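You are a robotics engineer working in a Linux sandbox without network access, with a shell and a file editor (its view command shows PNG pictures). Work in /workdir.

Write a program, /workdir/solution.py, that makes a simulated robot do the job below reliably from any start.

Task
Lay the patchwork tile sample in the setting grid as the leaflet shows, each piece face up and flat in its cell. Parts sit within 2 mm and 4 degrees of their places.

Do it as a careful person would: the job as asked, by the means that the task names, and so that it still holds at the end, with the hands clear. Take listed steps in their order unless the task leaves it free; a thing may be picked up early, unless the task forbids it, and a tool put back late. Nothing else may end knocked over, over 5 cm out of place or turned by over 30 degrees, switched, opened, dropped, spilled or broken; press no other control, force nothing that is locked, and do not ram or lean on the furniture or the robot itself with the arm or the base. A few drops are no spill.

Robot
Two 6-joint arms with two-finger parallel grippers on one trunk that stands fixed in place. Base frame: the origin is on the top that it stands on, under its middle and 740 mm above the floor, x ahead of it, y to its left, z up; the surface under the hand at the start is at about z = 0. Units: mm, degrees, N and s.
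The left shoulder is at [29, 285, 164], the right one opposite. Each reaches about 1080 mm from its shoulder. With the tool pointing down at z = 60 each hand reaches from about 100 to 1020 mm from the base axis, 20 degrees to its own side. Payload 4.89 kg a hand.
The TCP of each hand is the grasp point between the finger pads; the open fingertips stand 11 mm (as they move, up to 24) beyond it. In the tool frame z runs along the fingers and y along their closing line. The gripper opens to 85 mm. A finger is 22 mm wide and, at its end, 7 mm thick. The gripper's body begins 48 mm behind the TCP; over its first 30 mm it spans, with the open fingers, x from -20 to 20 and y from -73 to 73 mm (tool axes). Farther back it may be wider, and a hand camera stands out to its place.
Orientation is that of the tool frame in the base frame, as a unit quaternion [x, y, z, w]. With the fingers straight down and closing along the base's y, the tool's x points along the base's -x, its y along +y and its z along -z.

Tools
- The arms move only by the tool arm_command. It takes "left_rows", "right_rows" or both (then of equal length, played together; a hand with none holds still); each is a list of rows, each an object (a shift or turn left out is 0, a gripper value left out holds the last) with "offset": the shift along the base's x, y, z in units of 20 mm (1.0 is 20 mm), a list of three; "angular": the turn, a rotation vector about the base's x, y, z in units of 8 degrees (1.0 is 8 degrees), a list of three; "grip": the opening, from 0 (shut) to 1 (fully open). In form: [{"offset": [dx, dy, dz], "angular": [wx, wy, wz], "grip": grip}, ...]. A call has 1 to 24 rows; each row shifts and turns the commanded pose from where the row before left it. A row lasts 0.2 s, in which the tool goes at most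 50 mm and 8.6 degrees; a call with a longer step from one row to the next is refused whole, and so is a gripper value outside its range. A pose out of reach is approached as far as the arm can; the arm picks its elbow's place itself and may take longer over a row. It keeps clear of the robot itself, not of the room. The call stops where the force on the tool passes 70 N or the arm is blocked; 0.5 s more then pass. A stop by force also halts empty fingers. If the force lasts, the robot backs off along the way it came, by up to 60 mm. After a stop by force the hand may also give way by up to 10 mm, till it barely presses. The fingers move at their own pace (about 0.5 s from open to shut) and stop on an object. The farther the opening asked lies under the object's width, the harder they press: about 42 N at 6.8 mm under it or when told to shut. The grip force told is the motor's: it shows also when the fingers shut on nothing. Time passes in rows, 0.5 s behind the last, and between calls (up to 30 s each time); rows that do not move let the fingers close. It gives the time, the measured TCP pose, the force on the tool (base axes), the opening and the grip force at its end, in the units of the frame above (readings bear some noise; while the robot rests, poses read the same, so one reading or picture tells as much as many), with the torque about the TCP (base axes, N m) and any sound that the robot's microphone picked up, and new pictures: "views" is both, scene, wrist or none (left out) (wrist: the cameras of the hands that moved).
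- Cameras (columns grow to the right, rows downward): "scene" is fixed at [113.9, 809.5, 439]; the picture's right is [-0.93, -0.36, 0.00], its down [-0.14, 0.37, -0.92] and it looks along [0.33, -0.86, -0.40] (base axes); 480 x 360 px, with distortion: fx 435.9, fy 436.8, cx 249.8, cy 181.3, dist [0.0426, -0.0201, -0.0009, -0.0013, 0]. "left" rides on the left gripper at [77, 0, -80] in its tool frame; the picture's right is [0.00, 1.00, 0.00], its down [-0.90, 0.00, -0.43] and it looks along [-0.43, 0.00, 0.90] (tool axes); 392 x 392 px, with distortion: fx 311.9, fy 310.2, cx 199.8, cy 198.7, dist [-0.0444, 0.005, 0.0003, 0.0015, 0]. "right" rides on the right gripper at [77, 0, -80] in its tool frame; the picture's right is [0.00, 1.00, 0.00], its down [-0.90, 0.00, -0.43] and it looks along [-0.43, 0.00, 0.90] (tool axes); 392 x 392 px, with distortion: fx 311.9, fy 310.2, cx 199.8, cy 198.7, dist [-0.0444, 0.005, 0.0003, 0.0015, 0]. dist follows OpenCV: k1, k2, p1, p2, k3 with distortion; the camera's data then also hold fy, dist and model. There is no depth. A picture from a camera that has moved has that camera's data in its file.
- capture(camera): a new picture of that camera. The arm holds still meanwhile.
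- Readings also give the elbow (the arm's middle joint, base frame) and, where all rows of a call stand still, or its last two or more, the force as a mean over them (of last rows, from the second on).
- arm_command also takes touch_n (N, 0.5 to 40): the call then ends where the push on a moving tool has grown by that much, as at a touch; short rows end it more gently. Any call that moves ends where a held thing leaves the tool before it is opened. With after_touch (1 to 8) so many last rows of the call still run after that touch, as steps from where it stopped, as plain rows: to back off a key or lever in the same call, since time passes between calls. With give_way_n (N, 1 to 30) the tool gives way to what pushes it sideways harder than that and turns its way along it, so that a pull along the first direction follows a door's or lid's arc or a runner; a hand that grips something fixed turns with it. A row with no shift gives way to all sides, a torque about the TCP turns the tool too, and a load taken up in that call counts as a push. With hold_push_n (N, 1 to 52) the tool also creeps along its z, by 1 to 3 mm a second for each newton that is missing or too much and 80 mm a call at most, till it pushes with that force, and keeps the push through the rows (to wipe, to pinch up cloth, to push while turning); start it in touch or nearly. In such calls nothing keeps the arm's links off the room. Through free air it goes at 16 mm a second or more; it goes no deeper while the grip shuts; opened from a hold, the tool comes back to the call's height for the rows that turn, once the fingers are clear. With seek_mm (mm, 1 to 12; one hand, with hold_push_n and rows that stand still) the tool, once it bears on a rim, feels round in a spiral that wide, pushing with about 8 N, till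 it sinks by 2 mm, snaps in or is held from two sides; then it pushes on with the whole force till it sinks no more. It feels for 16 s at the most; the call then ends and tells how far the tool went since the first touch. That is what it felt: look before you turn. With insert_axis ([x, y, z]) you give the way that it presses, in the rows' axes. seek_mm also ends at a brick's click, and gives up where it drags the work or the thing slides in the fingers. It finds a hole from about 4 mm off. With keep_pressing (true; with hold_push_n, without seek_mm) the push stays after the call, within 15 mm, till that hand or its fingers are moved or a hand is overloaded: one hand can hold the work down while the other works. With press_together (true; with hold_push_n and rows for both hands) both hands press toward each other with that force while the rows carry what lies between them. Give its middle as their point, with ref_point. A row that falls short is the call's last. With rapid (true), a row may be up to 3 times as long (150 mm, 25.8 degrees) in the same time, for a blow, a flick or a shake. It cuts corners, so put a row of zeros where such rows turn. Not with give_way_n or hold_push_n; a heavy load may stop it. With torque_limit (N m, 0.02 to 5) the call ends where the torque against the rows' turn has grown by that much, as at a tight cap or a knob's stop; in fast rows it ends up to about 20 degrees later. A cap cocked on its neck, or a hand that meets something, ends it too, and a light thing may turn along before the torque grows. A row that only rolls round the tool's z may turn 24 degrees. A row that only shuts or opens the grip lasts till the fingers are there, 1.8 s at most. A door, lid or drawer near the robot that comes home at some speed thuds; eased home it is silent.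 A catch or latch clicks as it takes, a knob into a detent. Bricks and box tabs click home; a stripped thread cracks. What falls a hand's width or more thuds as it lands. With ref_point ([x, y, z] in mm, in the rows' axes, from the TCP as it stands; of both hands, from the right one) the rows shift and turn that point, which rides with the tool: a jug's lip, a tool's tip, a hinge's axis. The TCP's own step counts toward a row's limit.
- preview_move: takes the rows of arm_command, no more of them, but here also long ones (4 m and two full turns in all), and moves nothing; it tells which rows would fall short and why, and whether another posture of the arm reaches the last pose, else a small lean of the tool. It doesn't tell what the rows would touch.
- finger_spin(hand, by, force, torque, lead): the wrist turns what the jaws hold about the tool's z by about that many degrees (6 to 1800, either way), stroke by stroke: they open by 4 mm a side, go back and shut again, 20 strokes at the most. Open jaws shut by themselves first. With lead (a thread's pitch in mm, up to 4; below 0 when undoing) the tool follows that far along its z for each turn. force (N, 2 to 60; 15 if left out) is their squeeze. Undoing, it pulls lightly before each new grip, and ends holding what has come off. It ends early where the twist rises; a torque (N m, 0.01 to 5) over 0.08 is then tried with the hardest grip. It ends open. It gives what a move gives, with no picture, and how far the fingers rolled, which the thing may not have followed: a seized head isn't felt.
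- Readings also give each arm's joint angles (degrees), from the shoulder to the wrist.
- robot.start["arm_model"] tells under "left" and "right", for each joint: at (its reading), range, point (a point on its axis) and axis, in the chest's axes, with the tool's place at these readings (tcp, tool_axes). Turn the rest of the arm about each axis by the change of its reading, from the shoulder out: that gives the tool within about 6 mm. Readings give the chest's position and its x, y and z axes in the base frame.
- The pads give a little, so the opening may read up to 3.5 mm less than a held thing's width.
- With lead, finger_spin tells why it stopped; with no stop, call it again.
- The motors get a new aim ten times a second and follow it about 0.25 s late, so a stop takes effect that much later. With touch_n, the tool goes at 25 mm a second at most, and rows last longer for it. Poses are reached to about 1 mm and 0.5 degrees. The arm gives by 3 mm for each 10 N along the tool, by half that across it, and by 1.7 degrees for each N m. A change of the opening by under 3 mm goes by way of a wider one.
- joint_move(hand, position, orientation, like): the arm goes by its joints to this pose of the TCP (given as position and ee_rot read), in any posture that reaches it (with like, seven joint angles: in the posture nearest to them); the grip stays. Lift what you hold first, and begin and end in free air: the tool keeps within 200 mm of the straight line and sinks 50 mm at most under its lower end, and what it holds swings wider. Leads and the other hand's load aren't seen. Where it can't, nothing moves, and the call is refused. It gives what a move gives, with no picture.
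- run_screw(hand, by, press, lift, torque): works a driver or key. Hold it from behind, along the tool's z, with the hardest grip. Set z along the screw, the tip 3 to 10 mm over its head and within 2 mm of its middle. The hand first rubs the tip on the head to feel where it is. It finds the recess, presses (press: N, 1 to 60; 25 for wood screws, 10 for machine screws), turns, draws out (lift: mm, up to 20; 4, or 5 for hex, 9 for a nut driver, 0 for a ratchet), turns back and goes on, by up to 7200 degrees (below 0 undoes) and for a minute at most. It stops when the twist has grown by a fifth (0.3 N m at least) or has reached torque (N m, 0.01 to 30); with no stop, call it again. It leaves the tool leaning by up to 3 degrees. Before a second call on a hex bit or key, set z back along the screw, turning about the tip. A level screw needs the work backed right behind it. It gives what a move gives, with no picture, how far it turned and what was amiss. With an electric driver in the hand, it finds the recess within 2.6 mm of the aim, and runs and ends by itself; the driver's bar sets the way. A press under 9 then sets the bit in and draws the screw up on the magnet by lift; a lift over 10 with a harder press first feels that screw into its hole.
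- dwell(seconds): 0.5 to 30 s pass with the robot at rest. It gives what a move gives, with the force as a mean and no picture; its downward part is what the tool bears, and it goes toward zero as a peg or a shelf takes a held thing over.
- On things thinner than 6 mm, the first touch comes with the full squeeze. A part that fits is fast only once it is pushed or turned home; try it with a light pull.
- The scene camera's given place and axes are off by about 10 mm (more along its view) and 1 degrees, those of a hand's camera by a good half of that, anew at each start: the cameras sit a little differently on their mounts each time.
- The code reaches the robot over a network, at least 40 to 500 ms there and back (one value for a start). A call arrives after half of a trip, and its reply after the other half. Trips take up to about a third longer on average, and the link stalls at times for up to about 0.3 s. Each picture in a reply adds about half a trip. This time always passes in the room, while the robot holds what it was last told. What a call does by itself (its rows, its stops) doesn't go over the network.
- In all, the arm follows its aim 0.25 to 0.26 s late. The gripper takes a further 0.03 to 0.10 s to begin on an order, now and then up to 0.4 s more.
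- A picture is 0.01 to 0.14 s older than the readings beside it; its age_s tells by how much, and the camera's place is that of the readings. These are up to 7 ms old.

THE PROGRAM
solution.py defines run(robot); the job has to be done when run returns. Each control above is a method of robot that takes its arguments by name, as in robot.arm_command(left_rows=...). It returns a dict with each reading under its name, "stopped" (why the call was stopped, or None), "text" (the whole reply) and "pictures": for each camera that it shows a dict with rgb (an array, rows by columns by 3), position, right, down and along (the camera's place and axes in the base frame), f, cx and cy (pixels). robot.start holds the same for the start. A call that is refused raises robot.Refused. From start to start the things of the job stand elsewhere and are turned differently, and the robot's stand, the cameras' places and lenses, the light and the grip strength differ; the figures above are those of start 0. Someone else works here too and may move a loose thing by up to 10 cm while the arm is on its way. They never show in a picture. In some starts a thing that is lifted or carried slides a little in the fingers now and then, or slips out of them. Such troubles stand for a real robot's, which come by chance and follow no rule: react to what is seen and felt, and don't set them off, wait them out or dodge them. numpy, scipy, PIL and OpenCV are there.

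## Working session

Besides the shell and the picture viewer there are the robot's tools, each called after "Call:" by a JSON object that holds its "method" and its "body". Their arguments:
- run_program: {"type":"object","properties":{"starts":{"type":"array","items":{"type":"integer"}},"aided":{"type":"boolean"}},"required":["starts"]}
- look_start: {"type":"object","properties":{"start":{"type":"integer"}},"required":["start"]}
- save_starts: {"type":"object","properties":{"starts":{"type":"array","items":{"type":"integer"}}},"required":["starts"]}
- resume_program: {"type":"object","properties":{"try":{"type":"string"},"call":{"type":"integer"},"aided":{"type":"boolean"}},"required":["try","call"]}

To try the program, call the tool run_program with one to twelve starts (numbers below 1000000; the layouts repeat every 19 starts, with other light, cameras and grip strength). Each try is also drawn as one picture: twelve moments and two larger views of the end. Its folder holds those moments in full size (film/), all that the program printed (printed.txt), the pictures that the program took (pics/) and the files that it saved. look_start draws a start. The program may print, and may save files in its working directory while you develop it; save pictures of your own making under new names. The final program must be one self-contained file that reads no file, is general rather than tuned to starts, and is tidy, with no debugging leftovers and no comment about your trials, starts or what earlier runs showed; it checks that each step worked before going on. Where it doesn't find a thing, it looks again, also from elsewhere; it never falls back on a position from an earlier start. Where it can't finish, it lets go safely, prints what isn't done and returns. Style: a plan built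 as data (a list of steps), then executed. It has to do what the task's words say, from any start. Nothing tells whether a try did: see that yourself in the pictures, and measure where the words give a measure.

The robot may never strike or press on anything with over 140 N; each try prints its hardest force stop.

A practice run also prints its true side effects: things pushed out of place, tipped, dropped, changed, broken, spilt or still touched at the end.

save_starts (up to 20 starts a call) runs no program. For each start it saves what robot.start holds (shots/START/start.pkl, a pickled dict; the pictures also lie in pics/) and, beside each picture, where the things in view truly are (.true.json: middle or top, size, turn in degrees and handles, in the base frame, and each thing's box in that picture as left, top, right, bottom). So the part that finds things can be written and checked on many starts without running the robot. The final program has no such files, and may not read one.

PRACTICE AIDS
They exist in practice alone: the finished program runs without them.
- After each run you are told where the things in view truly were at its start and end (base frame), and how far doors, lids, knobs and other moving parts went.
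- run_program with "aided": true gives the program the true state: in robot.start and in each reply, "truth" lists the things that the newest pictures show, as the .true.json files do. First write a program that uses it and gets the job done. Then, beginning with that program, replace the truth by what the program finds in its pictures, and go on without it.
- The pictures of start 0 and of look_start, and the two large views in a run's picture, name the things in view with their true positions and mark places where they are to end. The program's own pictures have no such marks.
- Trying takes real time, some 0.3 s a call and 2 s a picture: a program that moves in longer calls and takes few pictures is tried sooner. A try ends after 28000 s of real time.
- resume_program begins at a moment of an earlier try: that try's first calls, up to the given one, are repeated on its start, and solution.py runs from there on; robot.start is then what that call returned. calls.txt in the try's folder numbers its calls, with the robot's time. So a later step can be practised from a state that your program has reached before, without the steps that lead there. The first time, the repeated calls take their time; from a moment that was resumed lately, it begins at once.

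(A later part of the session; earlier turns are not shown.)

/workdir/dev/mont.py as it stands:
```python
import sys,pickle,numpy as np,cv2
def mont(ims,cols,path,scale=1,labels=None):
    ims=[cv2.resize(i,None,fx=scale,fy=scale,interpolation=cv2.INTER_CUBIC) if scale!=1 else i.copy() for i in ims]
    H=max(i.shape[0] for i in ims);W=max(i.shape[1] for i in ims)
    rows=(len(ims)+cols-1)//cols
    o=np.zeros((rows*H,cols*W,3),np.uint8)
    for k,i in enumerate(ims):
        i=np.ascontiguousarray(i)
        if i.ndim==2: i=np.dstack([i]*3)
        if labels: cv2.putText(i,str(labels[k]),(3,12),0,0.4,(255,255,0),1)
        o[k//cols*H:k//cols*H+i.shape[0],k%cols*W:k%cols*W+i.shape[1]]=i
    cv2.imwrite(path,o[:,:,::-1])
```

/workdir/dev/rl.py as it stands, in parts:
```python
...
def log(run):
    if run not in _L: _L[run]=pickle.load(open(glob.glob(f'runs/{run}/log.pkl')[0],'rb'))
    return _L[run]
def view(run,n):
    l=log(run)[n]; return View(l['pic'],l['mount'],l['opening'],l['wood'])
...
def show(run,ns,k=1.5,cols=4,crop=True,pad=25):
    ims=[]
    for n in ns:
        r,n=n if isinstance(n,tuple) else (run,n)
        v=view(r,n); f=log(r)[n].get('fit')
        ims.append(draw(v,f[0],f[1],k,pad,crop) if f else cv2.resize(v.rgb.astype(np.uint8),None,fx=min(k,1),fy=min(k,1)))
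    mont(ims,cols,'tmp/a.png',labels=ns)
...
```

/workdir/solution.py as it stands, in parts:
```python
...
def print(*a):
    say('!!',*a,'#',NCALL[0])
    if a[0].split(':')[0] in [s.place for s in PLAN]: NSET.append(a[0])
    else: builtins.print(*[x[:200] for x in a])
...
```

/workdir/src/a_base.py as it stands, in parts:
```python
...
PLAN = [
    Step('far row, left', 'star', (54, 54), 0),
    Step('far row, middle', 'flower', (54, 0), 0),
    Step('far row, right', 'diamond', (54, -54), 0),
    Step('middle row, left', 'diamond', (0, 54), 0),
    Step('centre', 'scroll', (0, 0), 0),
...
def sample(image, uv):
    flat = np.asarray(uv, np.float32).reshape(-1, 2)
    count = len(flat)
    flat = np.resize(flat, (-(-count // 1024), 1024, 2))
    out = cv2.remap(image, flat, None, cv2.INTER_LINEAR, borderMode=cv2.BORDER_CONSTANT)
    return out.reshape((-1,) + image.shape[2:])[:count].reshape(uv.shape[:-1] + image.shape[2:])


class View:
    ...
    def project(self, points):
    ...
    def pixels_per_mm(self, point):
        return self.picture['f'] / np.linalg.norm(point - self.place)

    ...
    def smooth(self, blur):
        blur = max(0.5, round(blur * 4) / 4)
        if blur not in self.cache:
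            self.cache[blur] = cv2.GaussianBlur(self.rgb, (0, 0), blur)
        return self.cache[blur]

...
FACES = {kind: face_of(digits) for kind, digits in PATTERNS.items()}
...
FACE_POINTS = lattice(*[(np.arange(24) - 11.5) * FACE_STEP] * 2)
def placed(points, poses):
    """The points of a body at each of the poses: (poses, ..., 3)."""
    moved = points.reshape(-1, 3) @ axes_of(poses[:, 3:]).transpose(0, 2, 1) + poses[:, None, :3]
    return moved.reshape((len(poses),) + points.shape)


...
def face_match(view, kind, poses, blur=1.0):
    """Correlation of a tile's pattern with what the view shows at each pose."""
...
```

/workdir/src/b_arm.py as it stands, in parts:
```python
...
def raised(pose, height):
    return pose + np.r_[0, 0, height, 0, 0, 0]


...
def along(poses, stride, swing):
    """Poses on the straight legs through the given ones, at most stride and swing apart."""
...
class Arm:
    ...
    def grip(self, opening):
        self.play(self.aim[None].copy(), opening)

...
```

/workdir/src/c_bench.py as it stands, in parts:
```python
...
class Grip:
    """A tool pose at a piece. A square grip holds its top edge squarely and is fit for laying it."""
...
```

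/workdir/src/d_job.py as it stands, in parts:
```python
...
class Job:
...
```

View /workdir/tmp/a.png

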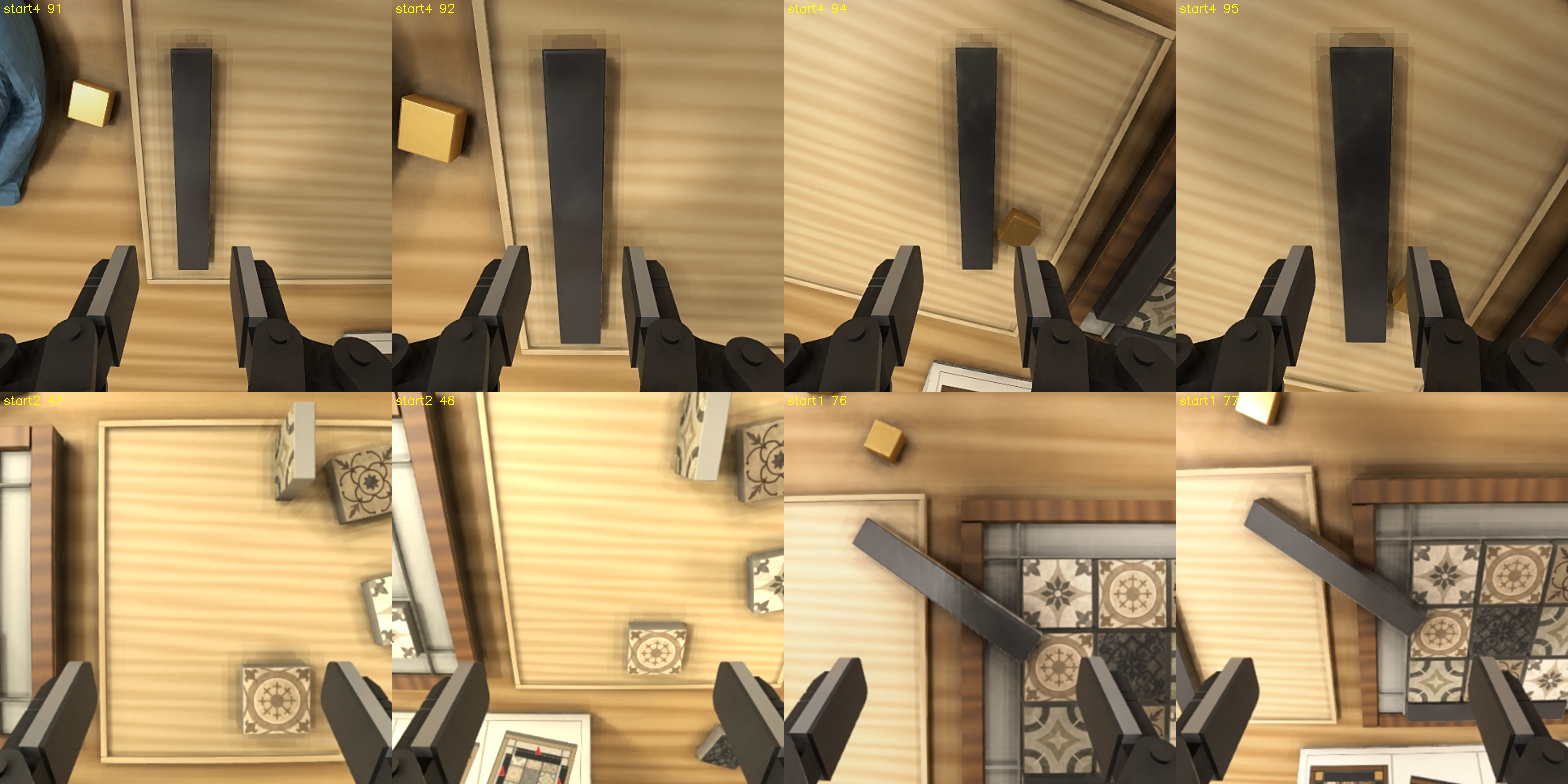

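```bash
cd /workdir && echo == 11; sed -n '/LAID middle row, right/,$p' runs/017_start11/trace.txt | cut -c1-170 | head -17; echo == 17; sed -n '/LAID far row, right/,$p' runs/017_start17/trace.txt | cut -c1-170 | grep -v observe | head -8; echo == 9;  sed -n '/LAID near left corner/,$p' runs/017_start9/trace.txt | cut -c1-170 | grep -v observe| head -24; echo == 12; sed -n '/LAID far row, right/,/LAID middle row, left/p' runs/017_start12/trace.txt | cut -c1-170 | head -12;  echo == 6; sed -n '/LAID middle row, right/,/LAID near row, left/p' runs/017_start6/trace.txt | cut -c1-170 | head -7; echo == 10;  sed -n '/LAID near left corner/,$p' runs/017_start10/trace.txt | cut -c1-170 | head -14; grep -B4 "do not get down" runs/017_start10/trace.txt | cut -c1-170
```

```text
== 11
LAID middle row, right t 995 # 244
 grip flower left [170.8 369.   28.1 -10.1  40.    0. ] open 63 sq False cost 15.4 legs 1 # 245
    confirm pic 56 [164.6 370.1  14.5  79.9   0.    0. ] 1.25 err [-0.4  0.1  0.5 -0.1]
    confirm pic 57 [164.9 370.3  14.9  80.    0.    0. ] 1.08 err [-0.1  0.3  0.9 -0. ]
!! near row, left: the fingers do not get down beside the flower piece # 250
  astray left [172.8 368.7  88.2 -10.   40.    0. ] [172.5 368.8  61.3 -10.   40.1   0. ] None
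!! near row, left: the left arm stopped short (None) # 251
  astray left [172.5 368.8  91.3 -10.   40.1   0. ] [172.6 368.8  61.2 -10.   40.    0. ] None
!! near row, left: the left arm stopped short (None) # 252
 grip flower left [173.8 362.8  22.7 -40.   60.    0. ] open 81 sq False cost 23.0 legs 1 # 293
    confirm pic 58 [165.5 369.5  15.4  79.9   0.    0. ] 1.25 err [ 0.5 -0.5  1.4 -0.1]
    confirm pic 59 [165.4 369.7  15.1  79.9   0.    0. ] 1.08 err [ 0.4 -0.3  1.1 -0.1]
  astray left [174.  362.4  52.7 -40.2  60.    0. ] [174.3 362.5  32.8 -40.   59.9   0.2] None
!! near row, left: the left arm stopped short (None) # 300
!! near row, left: there is no free spot for the flower piece # 399
!! near row, left: there is no free spot for the flower piece # 498
!! near row, left: there is no free spot for the flower piece # 597
== 17
LAID far row, right t 672 # 149
 grip diamond left [  32.3  292.8   27.7 -123.    30.     0. ] open 74 sq False cost 17.0 legs 1 # 165
    confirm pic 41 [ 33.3 295.3  14.5  41.7   0.    0. ] 1.24 err [ 0.3 -0.7  0.5 -0.3]
    confirm pic 42 [ 33.2 295.3  14.3  41.7   0.    0. ] 0.99 err [ 0.2 -0.7  0.3 -0.3]
  astray left [  31.8  293.2   56.8 -123.3   30.     0. ] [  31.5  293.3   42.9 -123.4   30.1    0. ] None
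!! middle row, left: the left arm stopped short (None) # 172
!! middle row, left: there is no free spot for the diamond piece # 280
!! middle row, left: there is no free spot for the diamond piece # 388
== 9
LAID near left corner t 2984 # 849
 grip corner right [ 111.1 -311.4   26.7   17.1   60.     0. ] open 37 sq False cost 17.7 legs 1 # 862
    confirm pic 148 [  96.7 -314.8   13.7   17.5    0.     0. ] 1.59 err [-0.3  0.2 -0.3  0.5]
  astray right [ 110.3 -310.5   54.1   17.5   60.     0. ] [ 137.3 -303.7   70.7   17.2   60.1   -0.2] None
!! near right corner: the right arm stopped short (None) # 865
 grip corner right [  96.5 -307.4   28.2   92.5   40.     0. ] open 42 sq False cost 18.1 legs 3 # 888
    confirm pic 149 [  96.9 -315.4   10.1   17.4    0.     0. ] 1.52 err [-0.1 -0.4 -3.9  0.4]
    confirm pic 150 [  96.8 -314.7   11.4   16.4    0.     0. ] 1.98 err [-0.2  0.3 -2.6 -0.6]
!! near right corner: the fingers do not get down beside the corner piece # 893
  astray right [  97.4 -306.9   86.4   92.5   40.1    0.1] [  97.4 -306.9   71.7   92.5   39.9   -0. ] None
!! near right corner: the right arm stopped short (None) # 894
 grip corner right [  96.5 -303.8   26.    91.4   50.     0. ] open 42 sq False cost 31.3 legs 2 # 967
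    confirm pic 151 [  97.  -315.6   10.1   17.     0.     0. ] 1.3 err [ 0.  -0.6 -3.9 -0. ]
    confirm pic 152 [  96.8 -315.    10.4   17.3    0.     0. ] 1.79 err [-0.2  0.  -3.6  0.3]
!! near right corner: the fingers do not get down beside the corner piece # 972
 grip corner right [ 314.6 -291.5   35.6   -3.1    0.     0. ] open 37 sq True cost 0.0 legs 1 # 974
    confirm pic 153 [ 312.3 -290.6   13.1   -3.8    0.     0. ] 0.06 err [215.3  24.4  -0.9 -20.8]
!! near right corner: the corner piece is not where it was # 976
 grip corner right [  96.2 -300.9   23.6   92.3   60.     0. ] open 42 sq False cost 44.5 legs 1 # 1046
    confirm pic 154 [  97.2 -316.5    9.7   17.     0.     0. ] 1.38 err [ 0.2 -1.5 -4.3  0. ]
    confirm pic 155 [  96.9 -315.6   10.4   17.     0.     0. ] 1.64 err [-0.1 -0.6 -3.6  0. ]
  astray right [  96.4 -301.5   53.6   92.    60.     0. ] [  96.2 -302.    35.3   91.8   60.    -0. ] None
!! near right corner: the right arm stopped short (None) # 1053
!! near right corner: there is no free spot for the corner piece # 1197
== 12
LAID far row, right t 775 # 176
 grip diamond left [137.2 307.7  28.  -95.9  40.    0. ] open 63 sq False cost 15.8 legs 1 # 180
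    confirm pic 43 [137.4 312.7  15.1  84.2   0.    0. ] 1.23 err [ 0.4 -1.3  1.1  0.2]
    confirm pic 44 [137.3 312.9  14.4  84.2   0.    0. ] 1.17 err [ 0.3 -1.1  0.4  0.2]
!! middle row, left: the fingers do not get down beside the diamond piece # 185
  astray left [136.6 303.8  82.  -95.7  40.1   0.4] [136.9 303.8  54.1 -95.7  40.1   0.4] None
!! middle row, left: the left arm stopped short (None) # 186
 grip diamond left [145.5 309.9  24.7 -20.8  50.    0. ] open 74 sq False cost 18.9 legs 1 # 200
    confirm pic 45 [137.7 313.   14.1  84.1   0.    0. ] 1.31 err [ 0.7 -1.   0.1  0.1]
    confirm pic 46 [137.8 313.   14.3  84.1   0.    0. ] 1.01 err [ 0.8 -1.   0.3  0.1]
 took [137.7 313.   14.   84.1   0.    0. ] 1.01 w 52.3 err [ 0.7 -1.   0.   0.1]
 set down [ 143.4 -199.4   17.   114.1    0.     0. ]
== 6
LAID middle row, right t 972 # 230
 grip flower left [ 105.   304.9   26.7 -111.    40.     0. ] open 63 sq False cost 15.8 legs 1 # 234
    confirm pic 52 [107.2 309.6  13.9  69.2   0.    0. ] 1.12 err [ 0.2 -0.4 -0.1  0.2]
  astray left [ 105.2  304.5   56.1 -110.9   40.     0. ] [ 100.7  298.6   67.5 -110.8   39.9    0.3] None
!! near row, left: the left arm stopped short (None) # 237
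 grip flower left [106.6 304.1  26.1 -95.9  40.    0. ] open 74 sq False cost 18.2 legs 2 # 262
    confirm pic 53 [107.4 309.3  14.9  69.1   0.    0. ] 1.24 err [ 0.4 -0.7  0.9  0.1]
== 10
LAID near left corner t 1876 # 563
 grip corner right [ 161.1 -565.9   32.2    6.    30.     0. ] open 37 sq False cost 14.9 legs 1 # 570
    confirm pic 105 [ 155.4 -566.2    6.7    5.2   -8.1    4.7] 1.93 err [-289.7 -315.6  -25.3    5.2]
    confirm pic 106 [ 156.2 -565.9   10.8    5.3    0.     0. ] 1.37 err [-289.8 -315.9  -21.2    5.3]
 took [ 156.2 -565.9   10.8    5.3    0.     0. ] 1.37 w 24.2 err [-289.8 -315.9  -21.2    5.3]
 set down [ 206.6 -647.9   17.     5.5    0.     0. ]
 grip corner right [ 206.6 -647.9   35.9  -84.5    0.     0. ] open 37 sq True cost 0.0 legs 1 # 585
    confirm pic 107 [ 207.2 -648.8   11.6    5.8    0.     0. ] 2.42 err [-238.8 -398.8  -20.4    5.8]
 top 13.9
    confirm pic 108 [ 207.3 -648.9   12.7    6.8    0.     0. ] 1.6 err [-238.7 -398.9  -19.3    6.8]
 took [ 207.2 -648.3   13.9    6.9    0.     0. ] 1.6 w 24.2 err [-238.8 -398.3  -18.1    6.9]
!! near right corner: the right hand does not reach the cell # 605
 set down [ 206.5 -647.7   17.     6.9    0.     0. ]
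 grip corner right [ 206.5 -647.7   35.9  -83.1    0.     0. ] open 37 sq True cost 0.1 legs 2 # 612
LAID near row, middle t 1135 # 294
 grip star left [142.7 189.5  32.3 -15.3   0.    0. ] open 63 sq True cost 0.4 legs 1 # 297
    confirm pic 64 [142.1 190.   14.9  74.5   0.    0. ] 1.36 err [ 0.1 -0.   0.9  0.5]
    confirm pic 65 [142.4 190.1  14.4  74.4   0.    0. ] 1.17 err [0.4 0.1 0.4 0.4]
!! near row, right: the fingers do not get down beside the star piece # 306
```

```bash
cd /workdir && cat > dev/exp3.py <<'E'

def run(robot):
    np.set_printoptions(precision=1,suppress=True,linewidth=220)
    out=open('trace.txt','w')
    def say(*a): print(*a,file=out,flush=True)
    J=Job(robot); J.bench.grid=np.array([350.,145,0]); arm=J.arms[0]
    last={}
    cmd=robot.arm_command
    class R:
        start=robot.start; Refused=robot.Refused; preview_move=staticmethod(robot.preview_move)
        @staticmethod
        def arm_command(**k):
            last['r']=cmd(**k); return last['r']
    arm.robot=R
    say(robot.start['arm_model']['left'])
    def txt(): return ' | '.join(l for l in last['r']['text'].split('\n') if not l.startswith(('right','left_','chest','clock')))[:400]
    def prev(poses,op=None,stride=150):
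        rows=arm.rows(along(np.vstack([arm.aim,*poses]),stride,60),op)
        return robot.preview_move(left_rows=rows[:24])['text'][:400].replace('\n',' | ')
    def go(p,op,**k):
        a=prev([p]); b=prev([p],op,5) if np.linalg.norm(p-arm.aim)<110 else ''
        ok=arm.go(p,opening=op,**k); say('go',p,op,ok,arm.pose,np.array(last['r']['left_joint angles']))
        if not ok or 'every row' not in a or (b and 'every row' not in b): say('   prev:',a); say('   fine:',b); say('   real:',txt())
    arm.go(np.r_[350,400,200,0,0,0],opening=0)
    for pose,op,hold in ((np.r_[170.8,369.,28.1,-10.1,40.,0],63,0),(np.r_[174.,362.5,22.7,-40,60.,0],81,1)):
        g=Grip(pose,op,False,0)
        arm.grip(0)
        say('WHOLE shut',prev([raised(g.far,0),g.near,g.pose])); say('WHOLE open',prev([g.far,g.near,g.pose],op))
        go(g.far,op); go(g.near,op); go(g.pose,op,touch_n=4)
        if hold: arm.grip(42); say('w',arm.opening)
        else: go(g.pose,op)
        go(g.near,None); go(g.far,None)
        if hold: go(arm.aim+[60,-40,0,0,0,0],None)
        else: go(np.r_[350,400,200,0,0,0],None)
    robot.capture(camera='scene')
E
cat src/a_base.py src/a2_find.py src/b_arm.py src/c_bench.py src/d_job.py dev/exp3.py > solution.py
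```

```text
(no output)
```

Call:
{"method": "run_program", "body": {"starts": [11], "aided": true}}

```text
start 11: the program ran to its end; ended at 32 s after 45 calls; force stops 0; side effects: tile is still touched; picture: runs/018_start11/film.png
truly, at the start (base frame, mm): star tile middle [364.0, 538.0, 13.0], turned -91.0 degrees; flower tile middle [165.0, 370.0, 7.0], turned -10.0 degrees; diamond tile middle [268.0, 517.0, 13.0], turned -88.0 degrees; diamond tile middle [445.0, 494.0, 13.0], turned 101.0 degrees; scroll tile middle [605.0, 394.0, 7.0], turned -97.0 degrees; wheel tile middle [166.0, 513.0, 7.0], turned 48.0 degrees; flower tile middle [178.0, 230.0, 7.0], turned 73.0 degrees; wheel tile middle [533.0, 421.0, 7.0], turned 2.0 degrees; star tile middle [280.0, 365.0, 13.0], turned -89.0 degrees; border strip middle [386.0, -53.0, 13.0], turned -87.0 degrees; corner piece middle [197.0, 99.0, 7.0], turned 83.0 degrees; border strip middle [389.0, -109.0, 13.0], turned -87.0 degrees; corner piece middle [182.0, -223.0, 7.0], turned -70.0 degrees; border strip middle [392.0, -166.0, 13.0], turned -87.0 degrees; corner piece middle [260.0, -109.0, 13.0], turned -27.0 degrees; border strip middle [395.0, -223.0, 13.0], turned -87.0 degrees
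truly, at the end (base frame, mm): star tile middle [364.0, 538.0, 13.0], turned -91.0 degrees; flower tile middle [259.0, 297.0, 70.0], turned -26.0 degrees; diamond tile middle [268.0, 517.0, 13.0], turned -88.0 degrees; diamond tile middle [445.0, 494.0, 13.0], turned 101.0 degrees; scroll tile middle [605.0, 394.0, 7.0], turned -97.0 degrees; wheel tile middle [166.0, 513.0, 7.0], turned 48.0 degrees; flower tile middle [178.0, 230.0, 7.0], turned 73.0 degrees; wheel tile middle [533.0, 421.0, 7.0], turned 2.0 degrees; star tile middle [280.0, 365.0, 13.0], turned -89.0 degrees; border strip middle [386.0, -53.0, 13.0], turned -87.0 degrees; corner piece middle [197.0, 99.0, 7.0], turned 83.0 degrees; border strip middle [389.0, -109.0, 13.0], turned -87.0 degrees; corner piece middle [182.0, -223.0, 7.0], turned -70.0 degrees; border strip middle [392.0, -166.0, 13.0], turned -87.0 degrees; corner piece middle [260.0, -109.0, 13.0], turned -27.0 degrees; border strip middle [395.0, -223.0, 13.0], turned -87.0 degrees
```

```bash
cd /workdir && cat runs/018_start11/trace.txt | cut -c1-900
```

```text
{'at': [-14.89, -15.51, 0.0, 110.17, 94.67, 90.0, -14.89], 'range': [[-170.0, 170.0], [-95.0, 112.0], [0.0, 0.0], [2.0, 164.0], [-66.0, 273.0], [-170.0, 170.0], [-175.0, 175.0]], 'point': [[60.0, 420.0, 0.0], [95.5, 286.6, 0.0], [95.5, 286.6, 0.0], [-48.0, 384.0, 409.6], [329.5, 484.4, 377.7], [362.2, 361.7, 377.7], [458.8, 387.4, 277.7]], 'axis': [[0.0, 0.0, -1.0], [-0.2569, 0.9664, 0.0], [0.0, 0.0, 0.0], [-0.2569, 0.9664, 0.0], [0.2569, -0.9664, 0.0], [0.9664, 0.2569, 0.0002], [-0.0002, 0.0, 1.0]], 'slides': [False, False, False, False, False, False, False], 'tcp': [458.9, 387.4, 135.7], 'tool_axes': [[-1.0, 0.0, -0.0002], [0.0, 1.0, 0.0], [0.0002, 0.0, -1.0]]}
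WHOLE shut every row is in reach
WHOLE open every row is in reach
go [215.1 361.1 111.7 -10.1  40.    0. ] 63 True [215.4 360.8 111.9  -9.8  39.9  -0. ] [ -9.2 -16.    0.  138.9  84.6 102.1 -14.8]
go [170.8 369.   58.1 -10.1  40.    0. ] 63 True [172.3 368.5  60.4 -10.1  39.9  -0. ] [-12.4 -17.7   0.  149.6  94.2 104.3 -17.7]
   prev: every row is in reach
   fine: left hand would fall short: row 15 (row 15: the arm would meet the robot's body; short by 4.0 mm and 0.0 degrees; no clear posture reaches the last pose from here; it does with the tool turned by [10.0, 9.0, -7.0] degrees about the base axes)
   real: left joints allow a turn about the tool's z of: [20.0, 0.0]
go [170.8 369.   28.1 -10.1  40.    0. ] 63 False [172.3 368.5  60.4 -10.1  39.9  -0. ] [-12.4 -17.7   0.  149.6  94.2 104.3 -17.7]
   prev: left hand would fall short: row 1 (row 1: the arm would meet the robot's body; short by 29.0 mm and 0.0 degrees; another posture of the arm reaches the last pose)
   fine: left hand would fall short: row 1, 2, 3, 7 (row 1: the arm would meet the robot's body; short by 3.0 mm and 0.0 degrees; another posture of the arm reaches the last pose)
   real: left hand out of reach, approached as far as the arm can: row 1 (row 1: the arm would meet the robot's body; short by 14.0 mm and 0.0 degrees) | left joints allow a turn about the tool's z of: [20.0, 0.0]
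go [170.8 369.   28.1 -10.1  40.    0. ] 63 False [172.3 368.5  60.4 -10.1  39.9  -0. ] [-12.4 -17.7   0.  149.6  94.2 104.3 -17.7]
   prev: left hand would fall short: row 1 (row 1: the arm would meet the robot's body; short by 32.0 mm and 0.0 degrees; another posture of the arm reaches the last pose)
   fine: left hand would fall short: row 1, 2, 3, 4, 5, 6, 7 (row 1: the arm would meet the robot's body; short by 4.0 mm and 0.0 degrees; another posture of the arm reaches the last pose)
   real: left hand out of reach, approached as far as the arm can: row 1 (row 1: the arm would meet the robot's body; short by 15.0 mm and 0.0 degrees) | left joints allow a turn about the tool's z of: [20.0, 0.0]
go [170.8 369.   58.1 -10.1  40.    0. ] None True [172.3 368.5  60.4 -10.1  39.9  -0. ] [-12.4 -17.7   0.  149.6  94.2 104.3 -17.7]
go [215.1 361.1 111.7 -10.1  40.    0. ] None True [216.3 361.2 112.6 -10.1  39.9  -0. ] [ -9.1 -15.9   0.  138.7  84.5 102.2 -15.1]
go [350 400 200   0   0   0] None True [350.3 399.6 200.8  -0.2   0.1   0.1] [-23.3 -31.9   0.  133.9 101.9  90.1 -23.5]
WHOLE shut every row is in reach
WHOLE open every row is in reach
go [220.4 323.5  87.7 -40.   60.    0. ] 81 True [220.5 323.8  88.2 -39.6  60.1   0.2] [ 15.8   7.7   0.  130.3  80.2 110.6 -12.4]
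go [174.  362.5  52.7 -40.   60.    0. ] 81 True [173.9 362.4  52.4 -39.4  60.2   0.3] [ 11.3   5.6   0.  141.8  90.6 114.4 -15. ]
go [174.  362.5  22.7 -40.   60.    0. ] 81 True [174.5 362.5  23.3 -39.4  60.2   0.3] [ 11.3  11.3   0.  143.   97.5 114.4 -15. ]
w 54.3
go [174.  362.5  52.7 -40.   60.    0. ] None False [174.1 362.2  33.4 -39.9  60.    0.3] [ 11.6   9.2   0.  142.7  95.2 114.5 -15.1]
   prev: left hand would fall short: row 1 (row 1: the arm would meet the robot's body; short by 19.0 mm and 0.0 degrees; no clear posture reaches the last pose from here; it does with the tool turned by [-6.0, 5.0, 13.0] degrees about the base axes)
   fine: every row is in reach
   real: left hand out of reach, approached as far as the arm can: row 2 (row 2: the arm would meet the robot's body; short by 8.0 mm and 0.0 degrees) | left joints allow a turn about the tool's z of: [0.0, -80.0]
go [220.4 323.5  87.7 -40.   60.    0. ] None True [220.1 323.5  87.9 -40.6  60.1  -0.8] [ 15.8   7.8   0.  130.4  80.3 110.5 -12.9]
go [280.4 283.5  87.8 -40.2  60.   -0.2] None True [279.9 284.   88.  -40.6  60.1  -0.8] [ 18.6  16.3   0.  118.9  76.8 108.1 -11.4]
```

```bash
cd /workdir && python3 - <<'E'
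import sys;sys.path.insert(0,'dev')
from rl import *
show('017_start4',[97,98,100,77,80,83,96],k=2,cols=7,pad=28)
E
grep -h "seat pic" runs/017*/trace.txt | awk '{print}' | grep -v "TILT" | awk -F'err' '{print $2}' | tr -d '[]' | awk '{n++; if ($1>1.2||$1<-1.2||$2>1.2||$2<-1.2) b++} END{print n,b}'; grep -h "^ top" runs/017*/trace.txt | awk '$2>25{printf "%s ",$2}'; grep -c stir runs/017*/trace.txt
```

```text
101 23
32.0 32.0 32.0 31.9 32.1 32.0 32.0 32.1 31.9 32.1 32.0 32.1 31.9 32.0 31.8 32.0 32.0 32.0 32.0 32.1 32.1 31.9 32.0 32.0 32.1 31.8 31.9 32.1 32.1 31.9 31.9 31.9 31.9 32.1 34.8 32.1 32.1 32.0 32.2 31.9 32.1 32.0 31.9 32.0 31.9 31.9 32.0 32.0 32.0 32.2 32.2 32.1 32.0 32.0 32.0 32.1 32.1 32.0 32.0 31.8 31.9 32.1 32.0 32.1 32.2 32.0 31.8 32.0 32.0 34.5 34.6 34.6 34.8 34.4 32.0 31.9 32.0 31.9 31.9 31.9 32.1 32.1 32.0 32.0 32.0 32.0 32.0 32.0 32.3 32.2 31.9 32.1 32.0 32.2 31.9 31.9 31.8 32.2 32.0 32.0 32.0 32.0 32.0 31.9 31.9 32.2 32.0 runs/017_start1/trace.txt:0
runs/017_start10/trace.txt:0
runs/017_start11/trace.txt:0
runs/017_start12/trace.txt:1
runs/017_start17/trace.txt:0
runs/017_start2/trace.txt:0
runs/017_start4/trace.txt:5
runs/017_start6/trace.txt:0
runs/017_start9/trace.txt:0
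```

View /workdir/tmp/a.png

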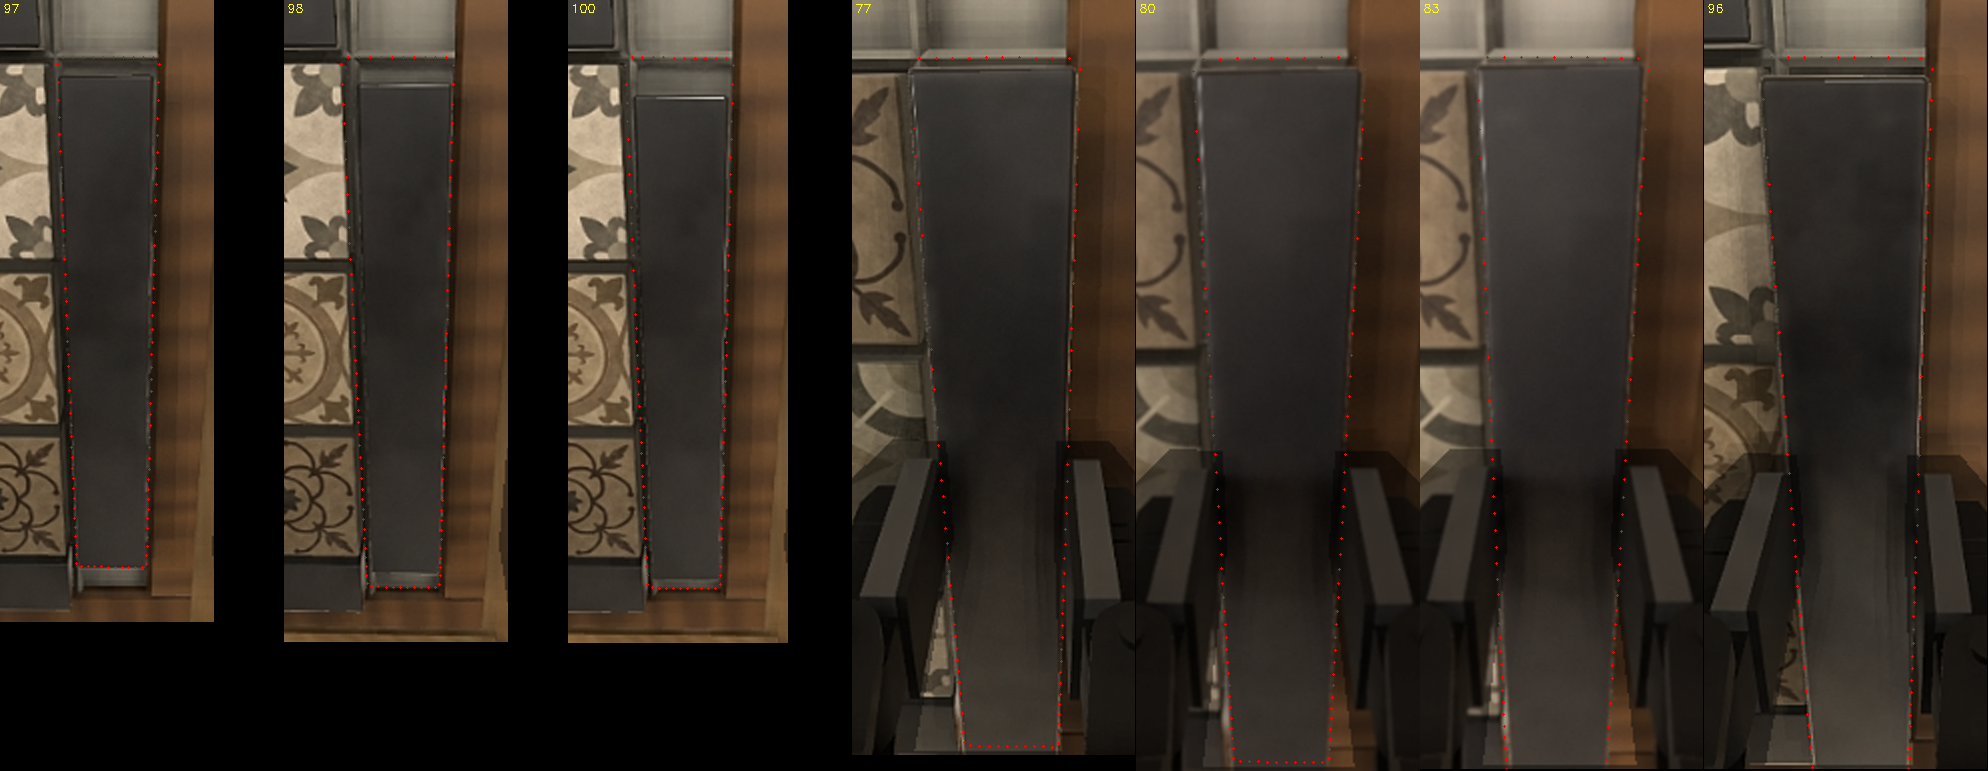

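```bash
cd /workdir && cat > dev/t_survey.py <<'E'
import sys,ast;sys.path.insert(0,'dev')
from rl import *
from collections import Counter
kindof=lambda t:{'border':'strip'}.get(t['name'].split()[0],t['name'].split()[0])
need=Counter(s.kind for s in PLAN)
for run in sys.argv[1:]:
    line=[l for l in open(f'runs/{run}/trace.txt') if l.startswith('leaflet')][0]
    P=ast.literal_eval(line[line.index('[('):]); T=[]
    for l in log(run):
        if l['tag']==['bare']: break
        T+=[t for t in l['truth'] if 'centre' in t]
    have=Counter(p[0] for p in P)
    print(run,'missing',dict(need-have),'false',[p for p in P if T and not any(kindof(t)==p[0] and np.hypot(t['centre'][0]-p[1],t['centre'][1]-p[2])<8 for t in T)],'extra',dict(have-need),'mincorner',sorted(p[-1] for p in P if p[0]=='corner'))
E
python3 dev/t_survey.py 017_start{1,2,4,6,9,10,11,12,17}; grep -h "^cal" runs/017*/trace.txt | awk '{print $(NF-2),$(NF-1),$NF}' | tr '\n' ' '; grep -h -B1 "not sit squarely" runs/017*/trace.txt | grep put_in | cut -c1-150; grep -h -B1 "not where" runs/017*/trace.txt | grep confirm | cut -c1-150
```

```text
017_start1 missing {} false [('corner', 370, 480, 17, 0, 1.0), ('corner', 442, -230, 21, 0, 1.1), ('corner', 433, -174, 22, 0, 1.0), ('corner', 417, -230, 20, 0, 1.0), ('corner', 444, -288, 15, -1, 1.1), ('corner', 419, -288, 15, -1, 1.0), ('corner', 386, -174, 21, -2, 1.0)] extra {'corner': 7} mincorner [1.0, 1.0, 1.0, 1.0, 1.0, 1.1, 1.1, 1.5, 1.5, 1.7, 1.9]
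017_start2 missing {} false [('corner', 420, -288, 14, -1, 1.0), ('corner', 444, -292, 17, 0, 1.1)] extra {'corner': 2} mincorner [1.0, 1.1, 1.4, 1.6, 1.9, 2.0]
017_start4 missing {} false [('corner', 378, -146, 15, 79, 1.7)] extra {} mincorner [1.7, 1.9, 2.1, 2.5]
017_start6 missing {} false [('corner', 438, -178, 19, 0, 1.1), ('corner', 419, -178, 18, 0, 1.1), ('corner', 299, -373, 16, 0, 1.0), ('corner', 421, -235, 18, 0, 1.0), ('corner', 390, -178, 21, 0, 1.1)] extra {'corner': 5} mincorner [1.0, 1.0, 1.1, 1.1, 1.1, 1.4, 1.8, 2.1, 2.6]
017_start9 missing {} false [('corner', 314, -291, 16, -3, 1.0), ('corner', 210, -384, 16, 11, 2.1)] extra {'corner': 1} mincorner [1.0, 1.1, 1.5, 1.7, 2.1]
017_start10 missing {} false [('corner', 236, -313, 17, 2, 1.0), ('corner', 157, -566, 17, 5, 1.9), ('corner', 422, -479, 15, 0, 1.0), ('corner', 447, -483, 17, -2, 1.1)] extra {'corner': 3} mincorner [1.0, 1.0, 1.1, 1.5, 1.6, 1.9, 1.9]
017_start11 missing {} false [('corner', 299, -277, 17, 0, 1.0), ('corner', 450, -131, 19, 0, 1.0)] extra {'corner': 2} mincorner [1.0, 1.0, 1.8, 1.8, 1.9, 2.2]
017_start12 missing {} false [('corner', 317, -291, 14, -1, 1.0), ('corner', 442, -231, 20, -3, 1.1), ('corner', 445, -292, 17, 0, 1.2), ('corner', 415, -292, 15, 0, 1.0)] extra {'corner': 4} mincorner [1.0, 1.0, 1.1, 1.2, 1.7, 1.7, 1.7, 2.2]
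017_start17 missing {'diamond': 1} false [('corner', 275, -421, 20, -2, 1.0)] extra {'corner': 1} mincorner [1.0, 1.3, 1.5, 1.7, 2.0]
[349.98, 45.16, 0.0] [349.86, 45.1, -0.0] [350.05, -155.0, 0.12] [350.05, -154.93, 0.11] [349.69, 144.81, -0.02] [349.81, 144.79, 0.08] [350.02, 44.77, -0.04] [349.97, 44.91, 0.12] [299.8, -5.27, 0.04] [299.94, -5.24, -0.05] [349.96, 45.03, -0.03] [349.89, 44.94, 0.07] [349.78, 45.02, 0.02] [349.78, 45.18, 0.04] [350.01, 44.95, 0.04] [350.07, 45.02, 0.09] [299.88, 45.07, -0.0] [299.75, 44.98, 0.06]     put_in pic 47 [ 350.  -156.2   49.9  -89.6    0.2    0.2] 0.36 inhand [-0.4  0.1 16. ] err [-0.  -1.2 -0.1  0.4]
    put_in pic 65 [296.3  45.1  49.4  -0.   -0.6  -0.2] 0.48 inhand [ 0.2 -0.1 16.5] err [ 0.4  0.1  0.4 -0. ]
    put_in pic 77 [348.1 141.5  49.2  -0.2   0.9   0. ] 0.4 inhand [ 0.6  0.5 19.9] err [-2.   0.5 -0.8 -0.2]
    put_in pic 80 [349.  140.4  49.1   0.    1.1   0.1] 0.36 inhand [ 0.9  0.3 19.9] err [-2.1  0.4 -0.9  0. ]
    put_in pic 88 [254.7  43.4  49.4  90.   -0.6   0. ] 0.23 inhand [ 2.5  0.4 20. ] err [-0.3 -1.6 -0.6  0. ]
    put_in pic 121 [203.   44.4  50.   90.   -0.8  -0. ] 0.31 inhand [ 0.3  0.2 19.2] err [-0.  -0.5 -3.  -0. ]
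    confirm pic 29 [351.5 334.6  16.3  -2.4   0.    0. ] 0.08 err [40.5 34.6 -3.7  0.6]
```

```bash
cd /workdir && cat > dev/t_hp.py <<'E'
import sys,ast;sys.path.insert(0,'dev')
from rl import *
runs=[f'017_start{s}' for s in (1,2,4,6,9,10,11,12,17)]+['016_start0']
def mk(sig,norm):
    t=np.arange(24); G=np.exp(-0.5*((t[:,None]-t)/sig)**2).astype(np.float32)
    def hp(g,w):
        m=lambda x:(G@(x*w)@G)/(G@w@G+1e-3)
        d=g-m(g)
        if norm: d=d/np.sqrt(m(d*d)+norm)
        return d*w
    def fm(view,kind,poses,blur=1.0):
        uv=view.project(placed(FACE_POINTS,poses))
        g=sample(view.smooth(blur*view.pixels_per_mm(poses[0,:3]))[...,1],uv); w=sample(view.valid,uv)
        d=hp(np.log(g+10),w); f=hp(FACES[kind]*0.3,np.ones((24,24),np.float32))
        return (d*f).sum((1,2))/np.sqrt((d*d).sum((1,2))*(f*f*w).sum((1,2))+1e-3)
    return fm
fs={'old':face_match,'s2':mk(2,0),'s3':mk(3,0),'s2n':mk(2,.002),'s3n':mk(3,.002)}
R={};rng=np.random.default_rng(0);F={}
for run in runs:
    for n,l in enumerate(log(run)):
        f=l.get('fit')
        if f and f[0] in FACES:
            v=view(run,n)
            if f[2]=='confirm' and face_match(v,f[0],f[1][None])[0]<0.3: continue
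            R.setdefault((f[0],f[2]),[]).append([g(v,f[0],f[1][None])[0] for g in fs.values()])
            P=f[1]+rng.normal(size=(60,6))*[1,1,1,2,0,0]
            for k in FACES:
                if k!=f[0]: F.setdefault(k,[]).append([g(v,k,P).max() for g in fs.values()])
print(list(fs))
for k in sorted(R): print(k,np.min(R[k],0),np.median(R[k],0))
for k in F: print('false',k,np.max(F[k],0))
E
python3 dev/t_hp.py
```

```text
['old', 's2', 's3', 's2n', 's3n']
('diamond', 'confirm') [0.71 0.95 0.95 0.94 0.94] [0.92 0.97 0.97 0.97 0.97]
('diamond', 'put_in') [0.54 0.9  0.87 0.89 0.87] [0.6  0.91 0.89 0.91 0.9 ]
('diamond', 'seat') [0.72 0.94 0.94 0.93 0.93] [0.81 0.96 0.96 0.96 0.96]
('flower', 'confirm') [0.6  0.91 0.89 0.91 0.88] [0.88 0.95 0.95 0.95 0.95]
('flower', 'put_in') [0.44 0.86 0.79 0.86 0.8 ] [0.51 0.87 0.82 0.87 0.82]
('flower', 'seat') [0.65 0.92 0.91 0.92 0.91] [0.74 0.94 0.93 0.94 0.93]
('scroll', 'confirm') [0.58 0.81 0.77 0.81 0.78] [0.79 0.87 0.85 0.86 0.85]
('scroll', 'put_in') [0.22 0.61 0.49 0.67 0.58] [0.42 0.72 0.65 0.75 0.69]
('scroll', 'seat') [0.51 0.83 0.78 0.82 0.79] [0.6  0.84 0.81 0.84 0.82]
('star', 'confirm') [0.84 0.93 0.94 0.93 0.94] [0.98 0.96 0.97 0.96 0.97]
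('star', 'put_in') [0.6  0.87 0.87 0.86 0.86] [0.67 0.89 0.89 0.88 0.88]
('star', 'seat') [0.78 0.93 0.93 0.92 0.93] [0.91 0.95 0.96 0.95 0.96]
('wheel', 'confirm') [0.61 0.92 0.89 0.93 0.9 ] [0.92 0.96 0.96 0.96 0.96]
('wheel', 'put_in') [0.35 0.82 0.75 0.86 0.79] [0.48 0.86 0.81 0.9  0.86]
('wheel', 'seat') [0.56 0.93 0.91 0.94 0.92] [0.69 0.95 0.93 0.95 0.93]
false flower [0.31 0.29 0.33 0.24 0.29]
false diamond [0.14 0.18 0.14 0.15 0.13]
false scroll [0.38 0.2  0.25 0.2  0.25]
false wheel [0.32 0.3  0.34 0.26 0.31]
false star [0.36 0.22 0.25 0.21 0.24]
```

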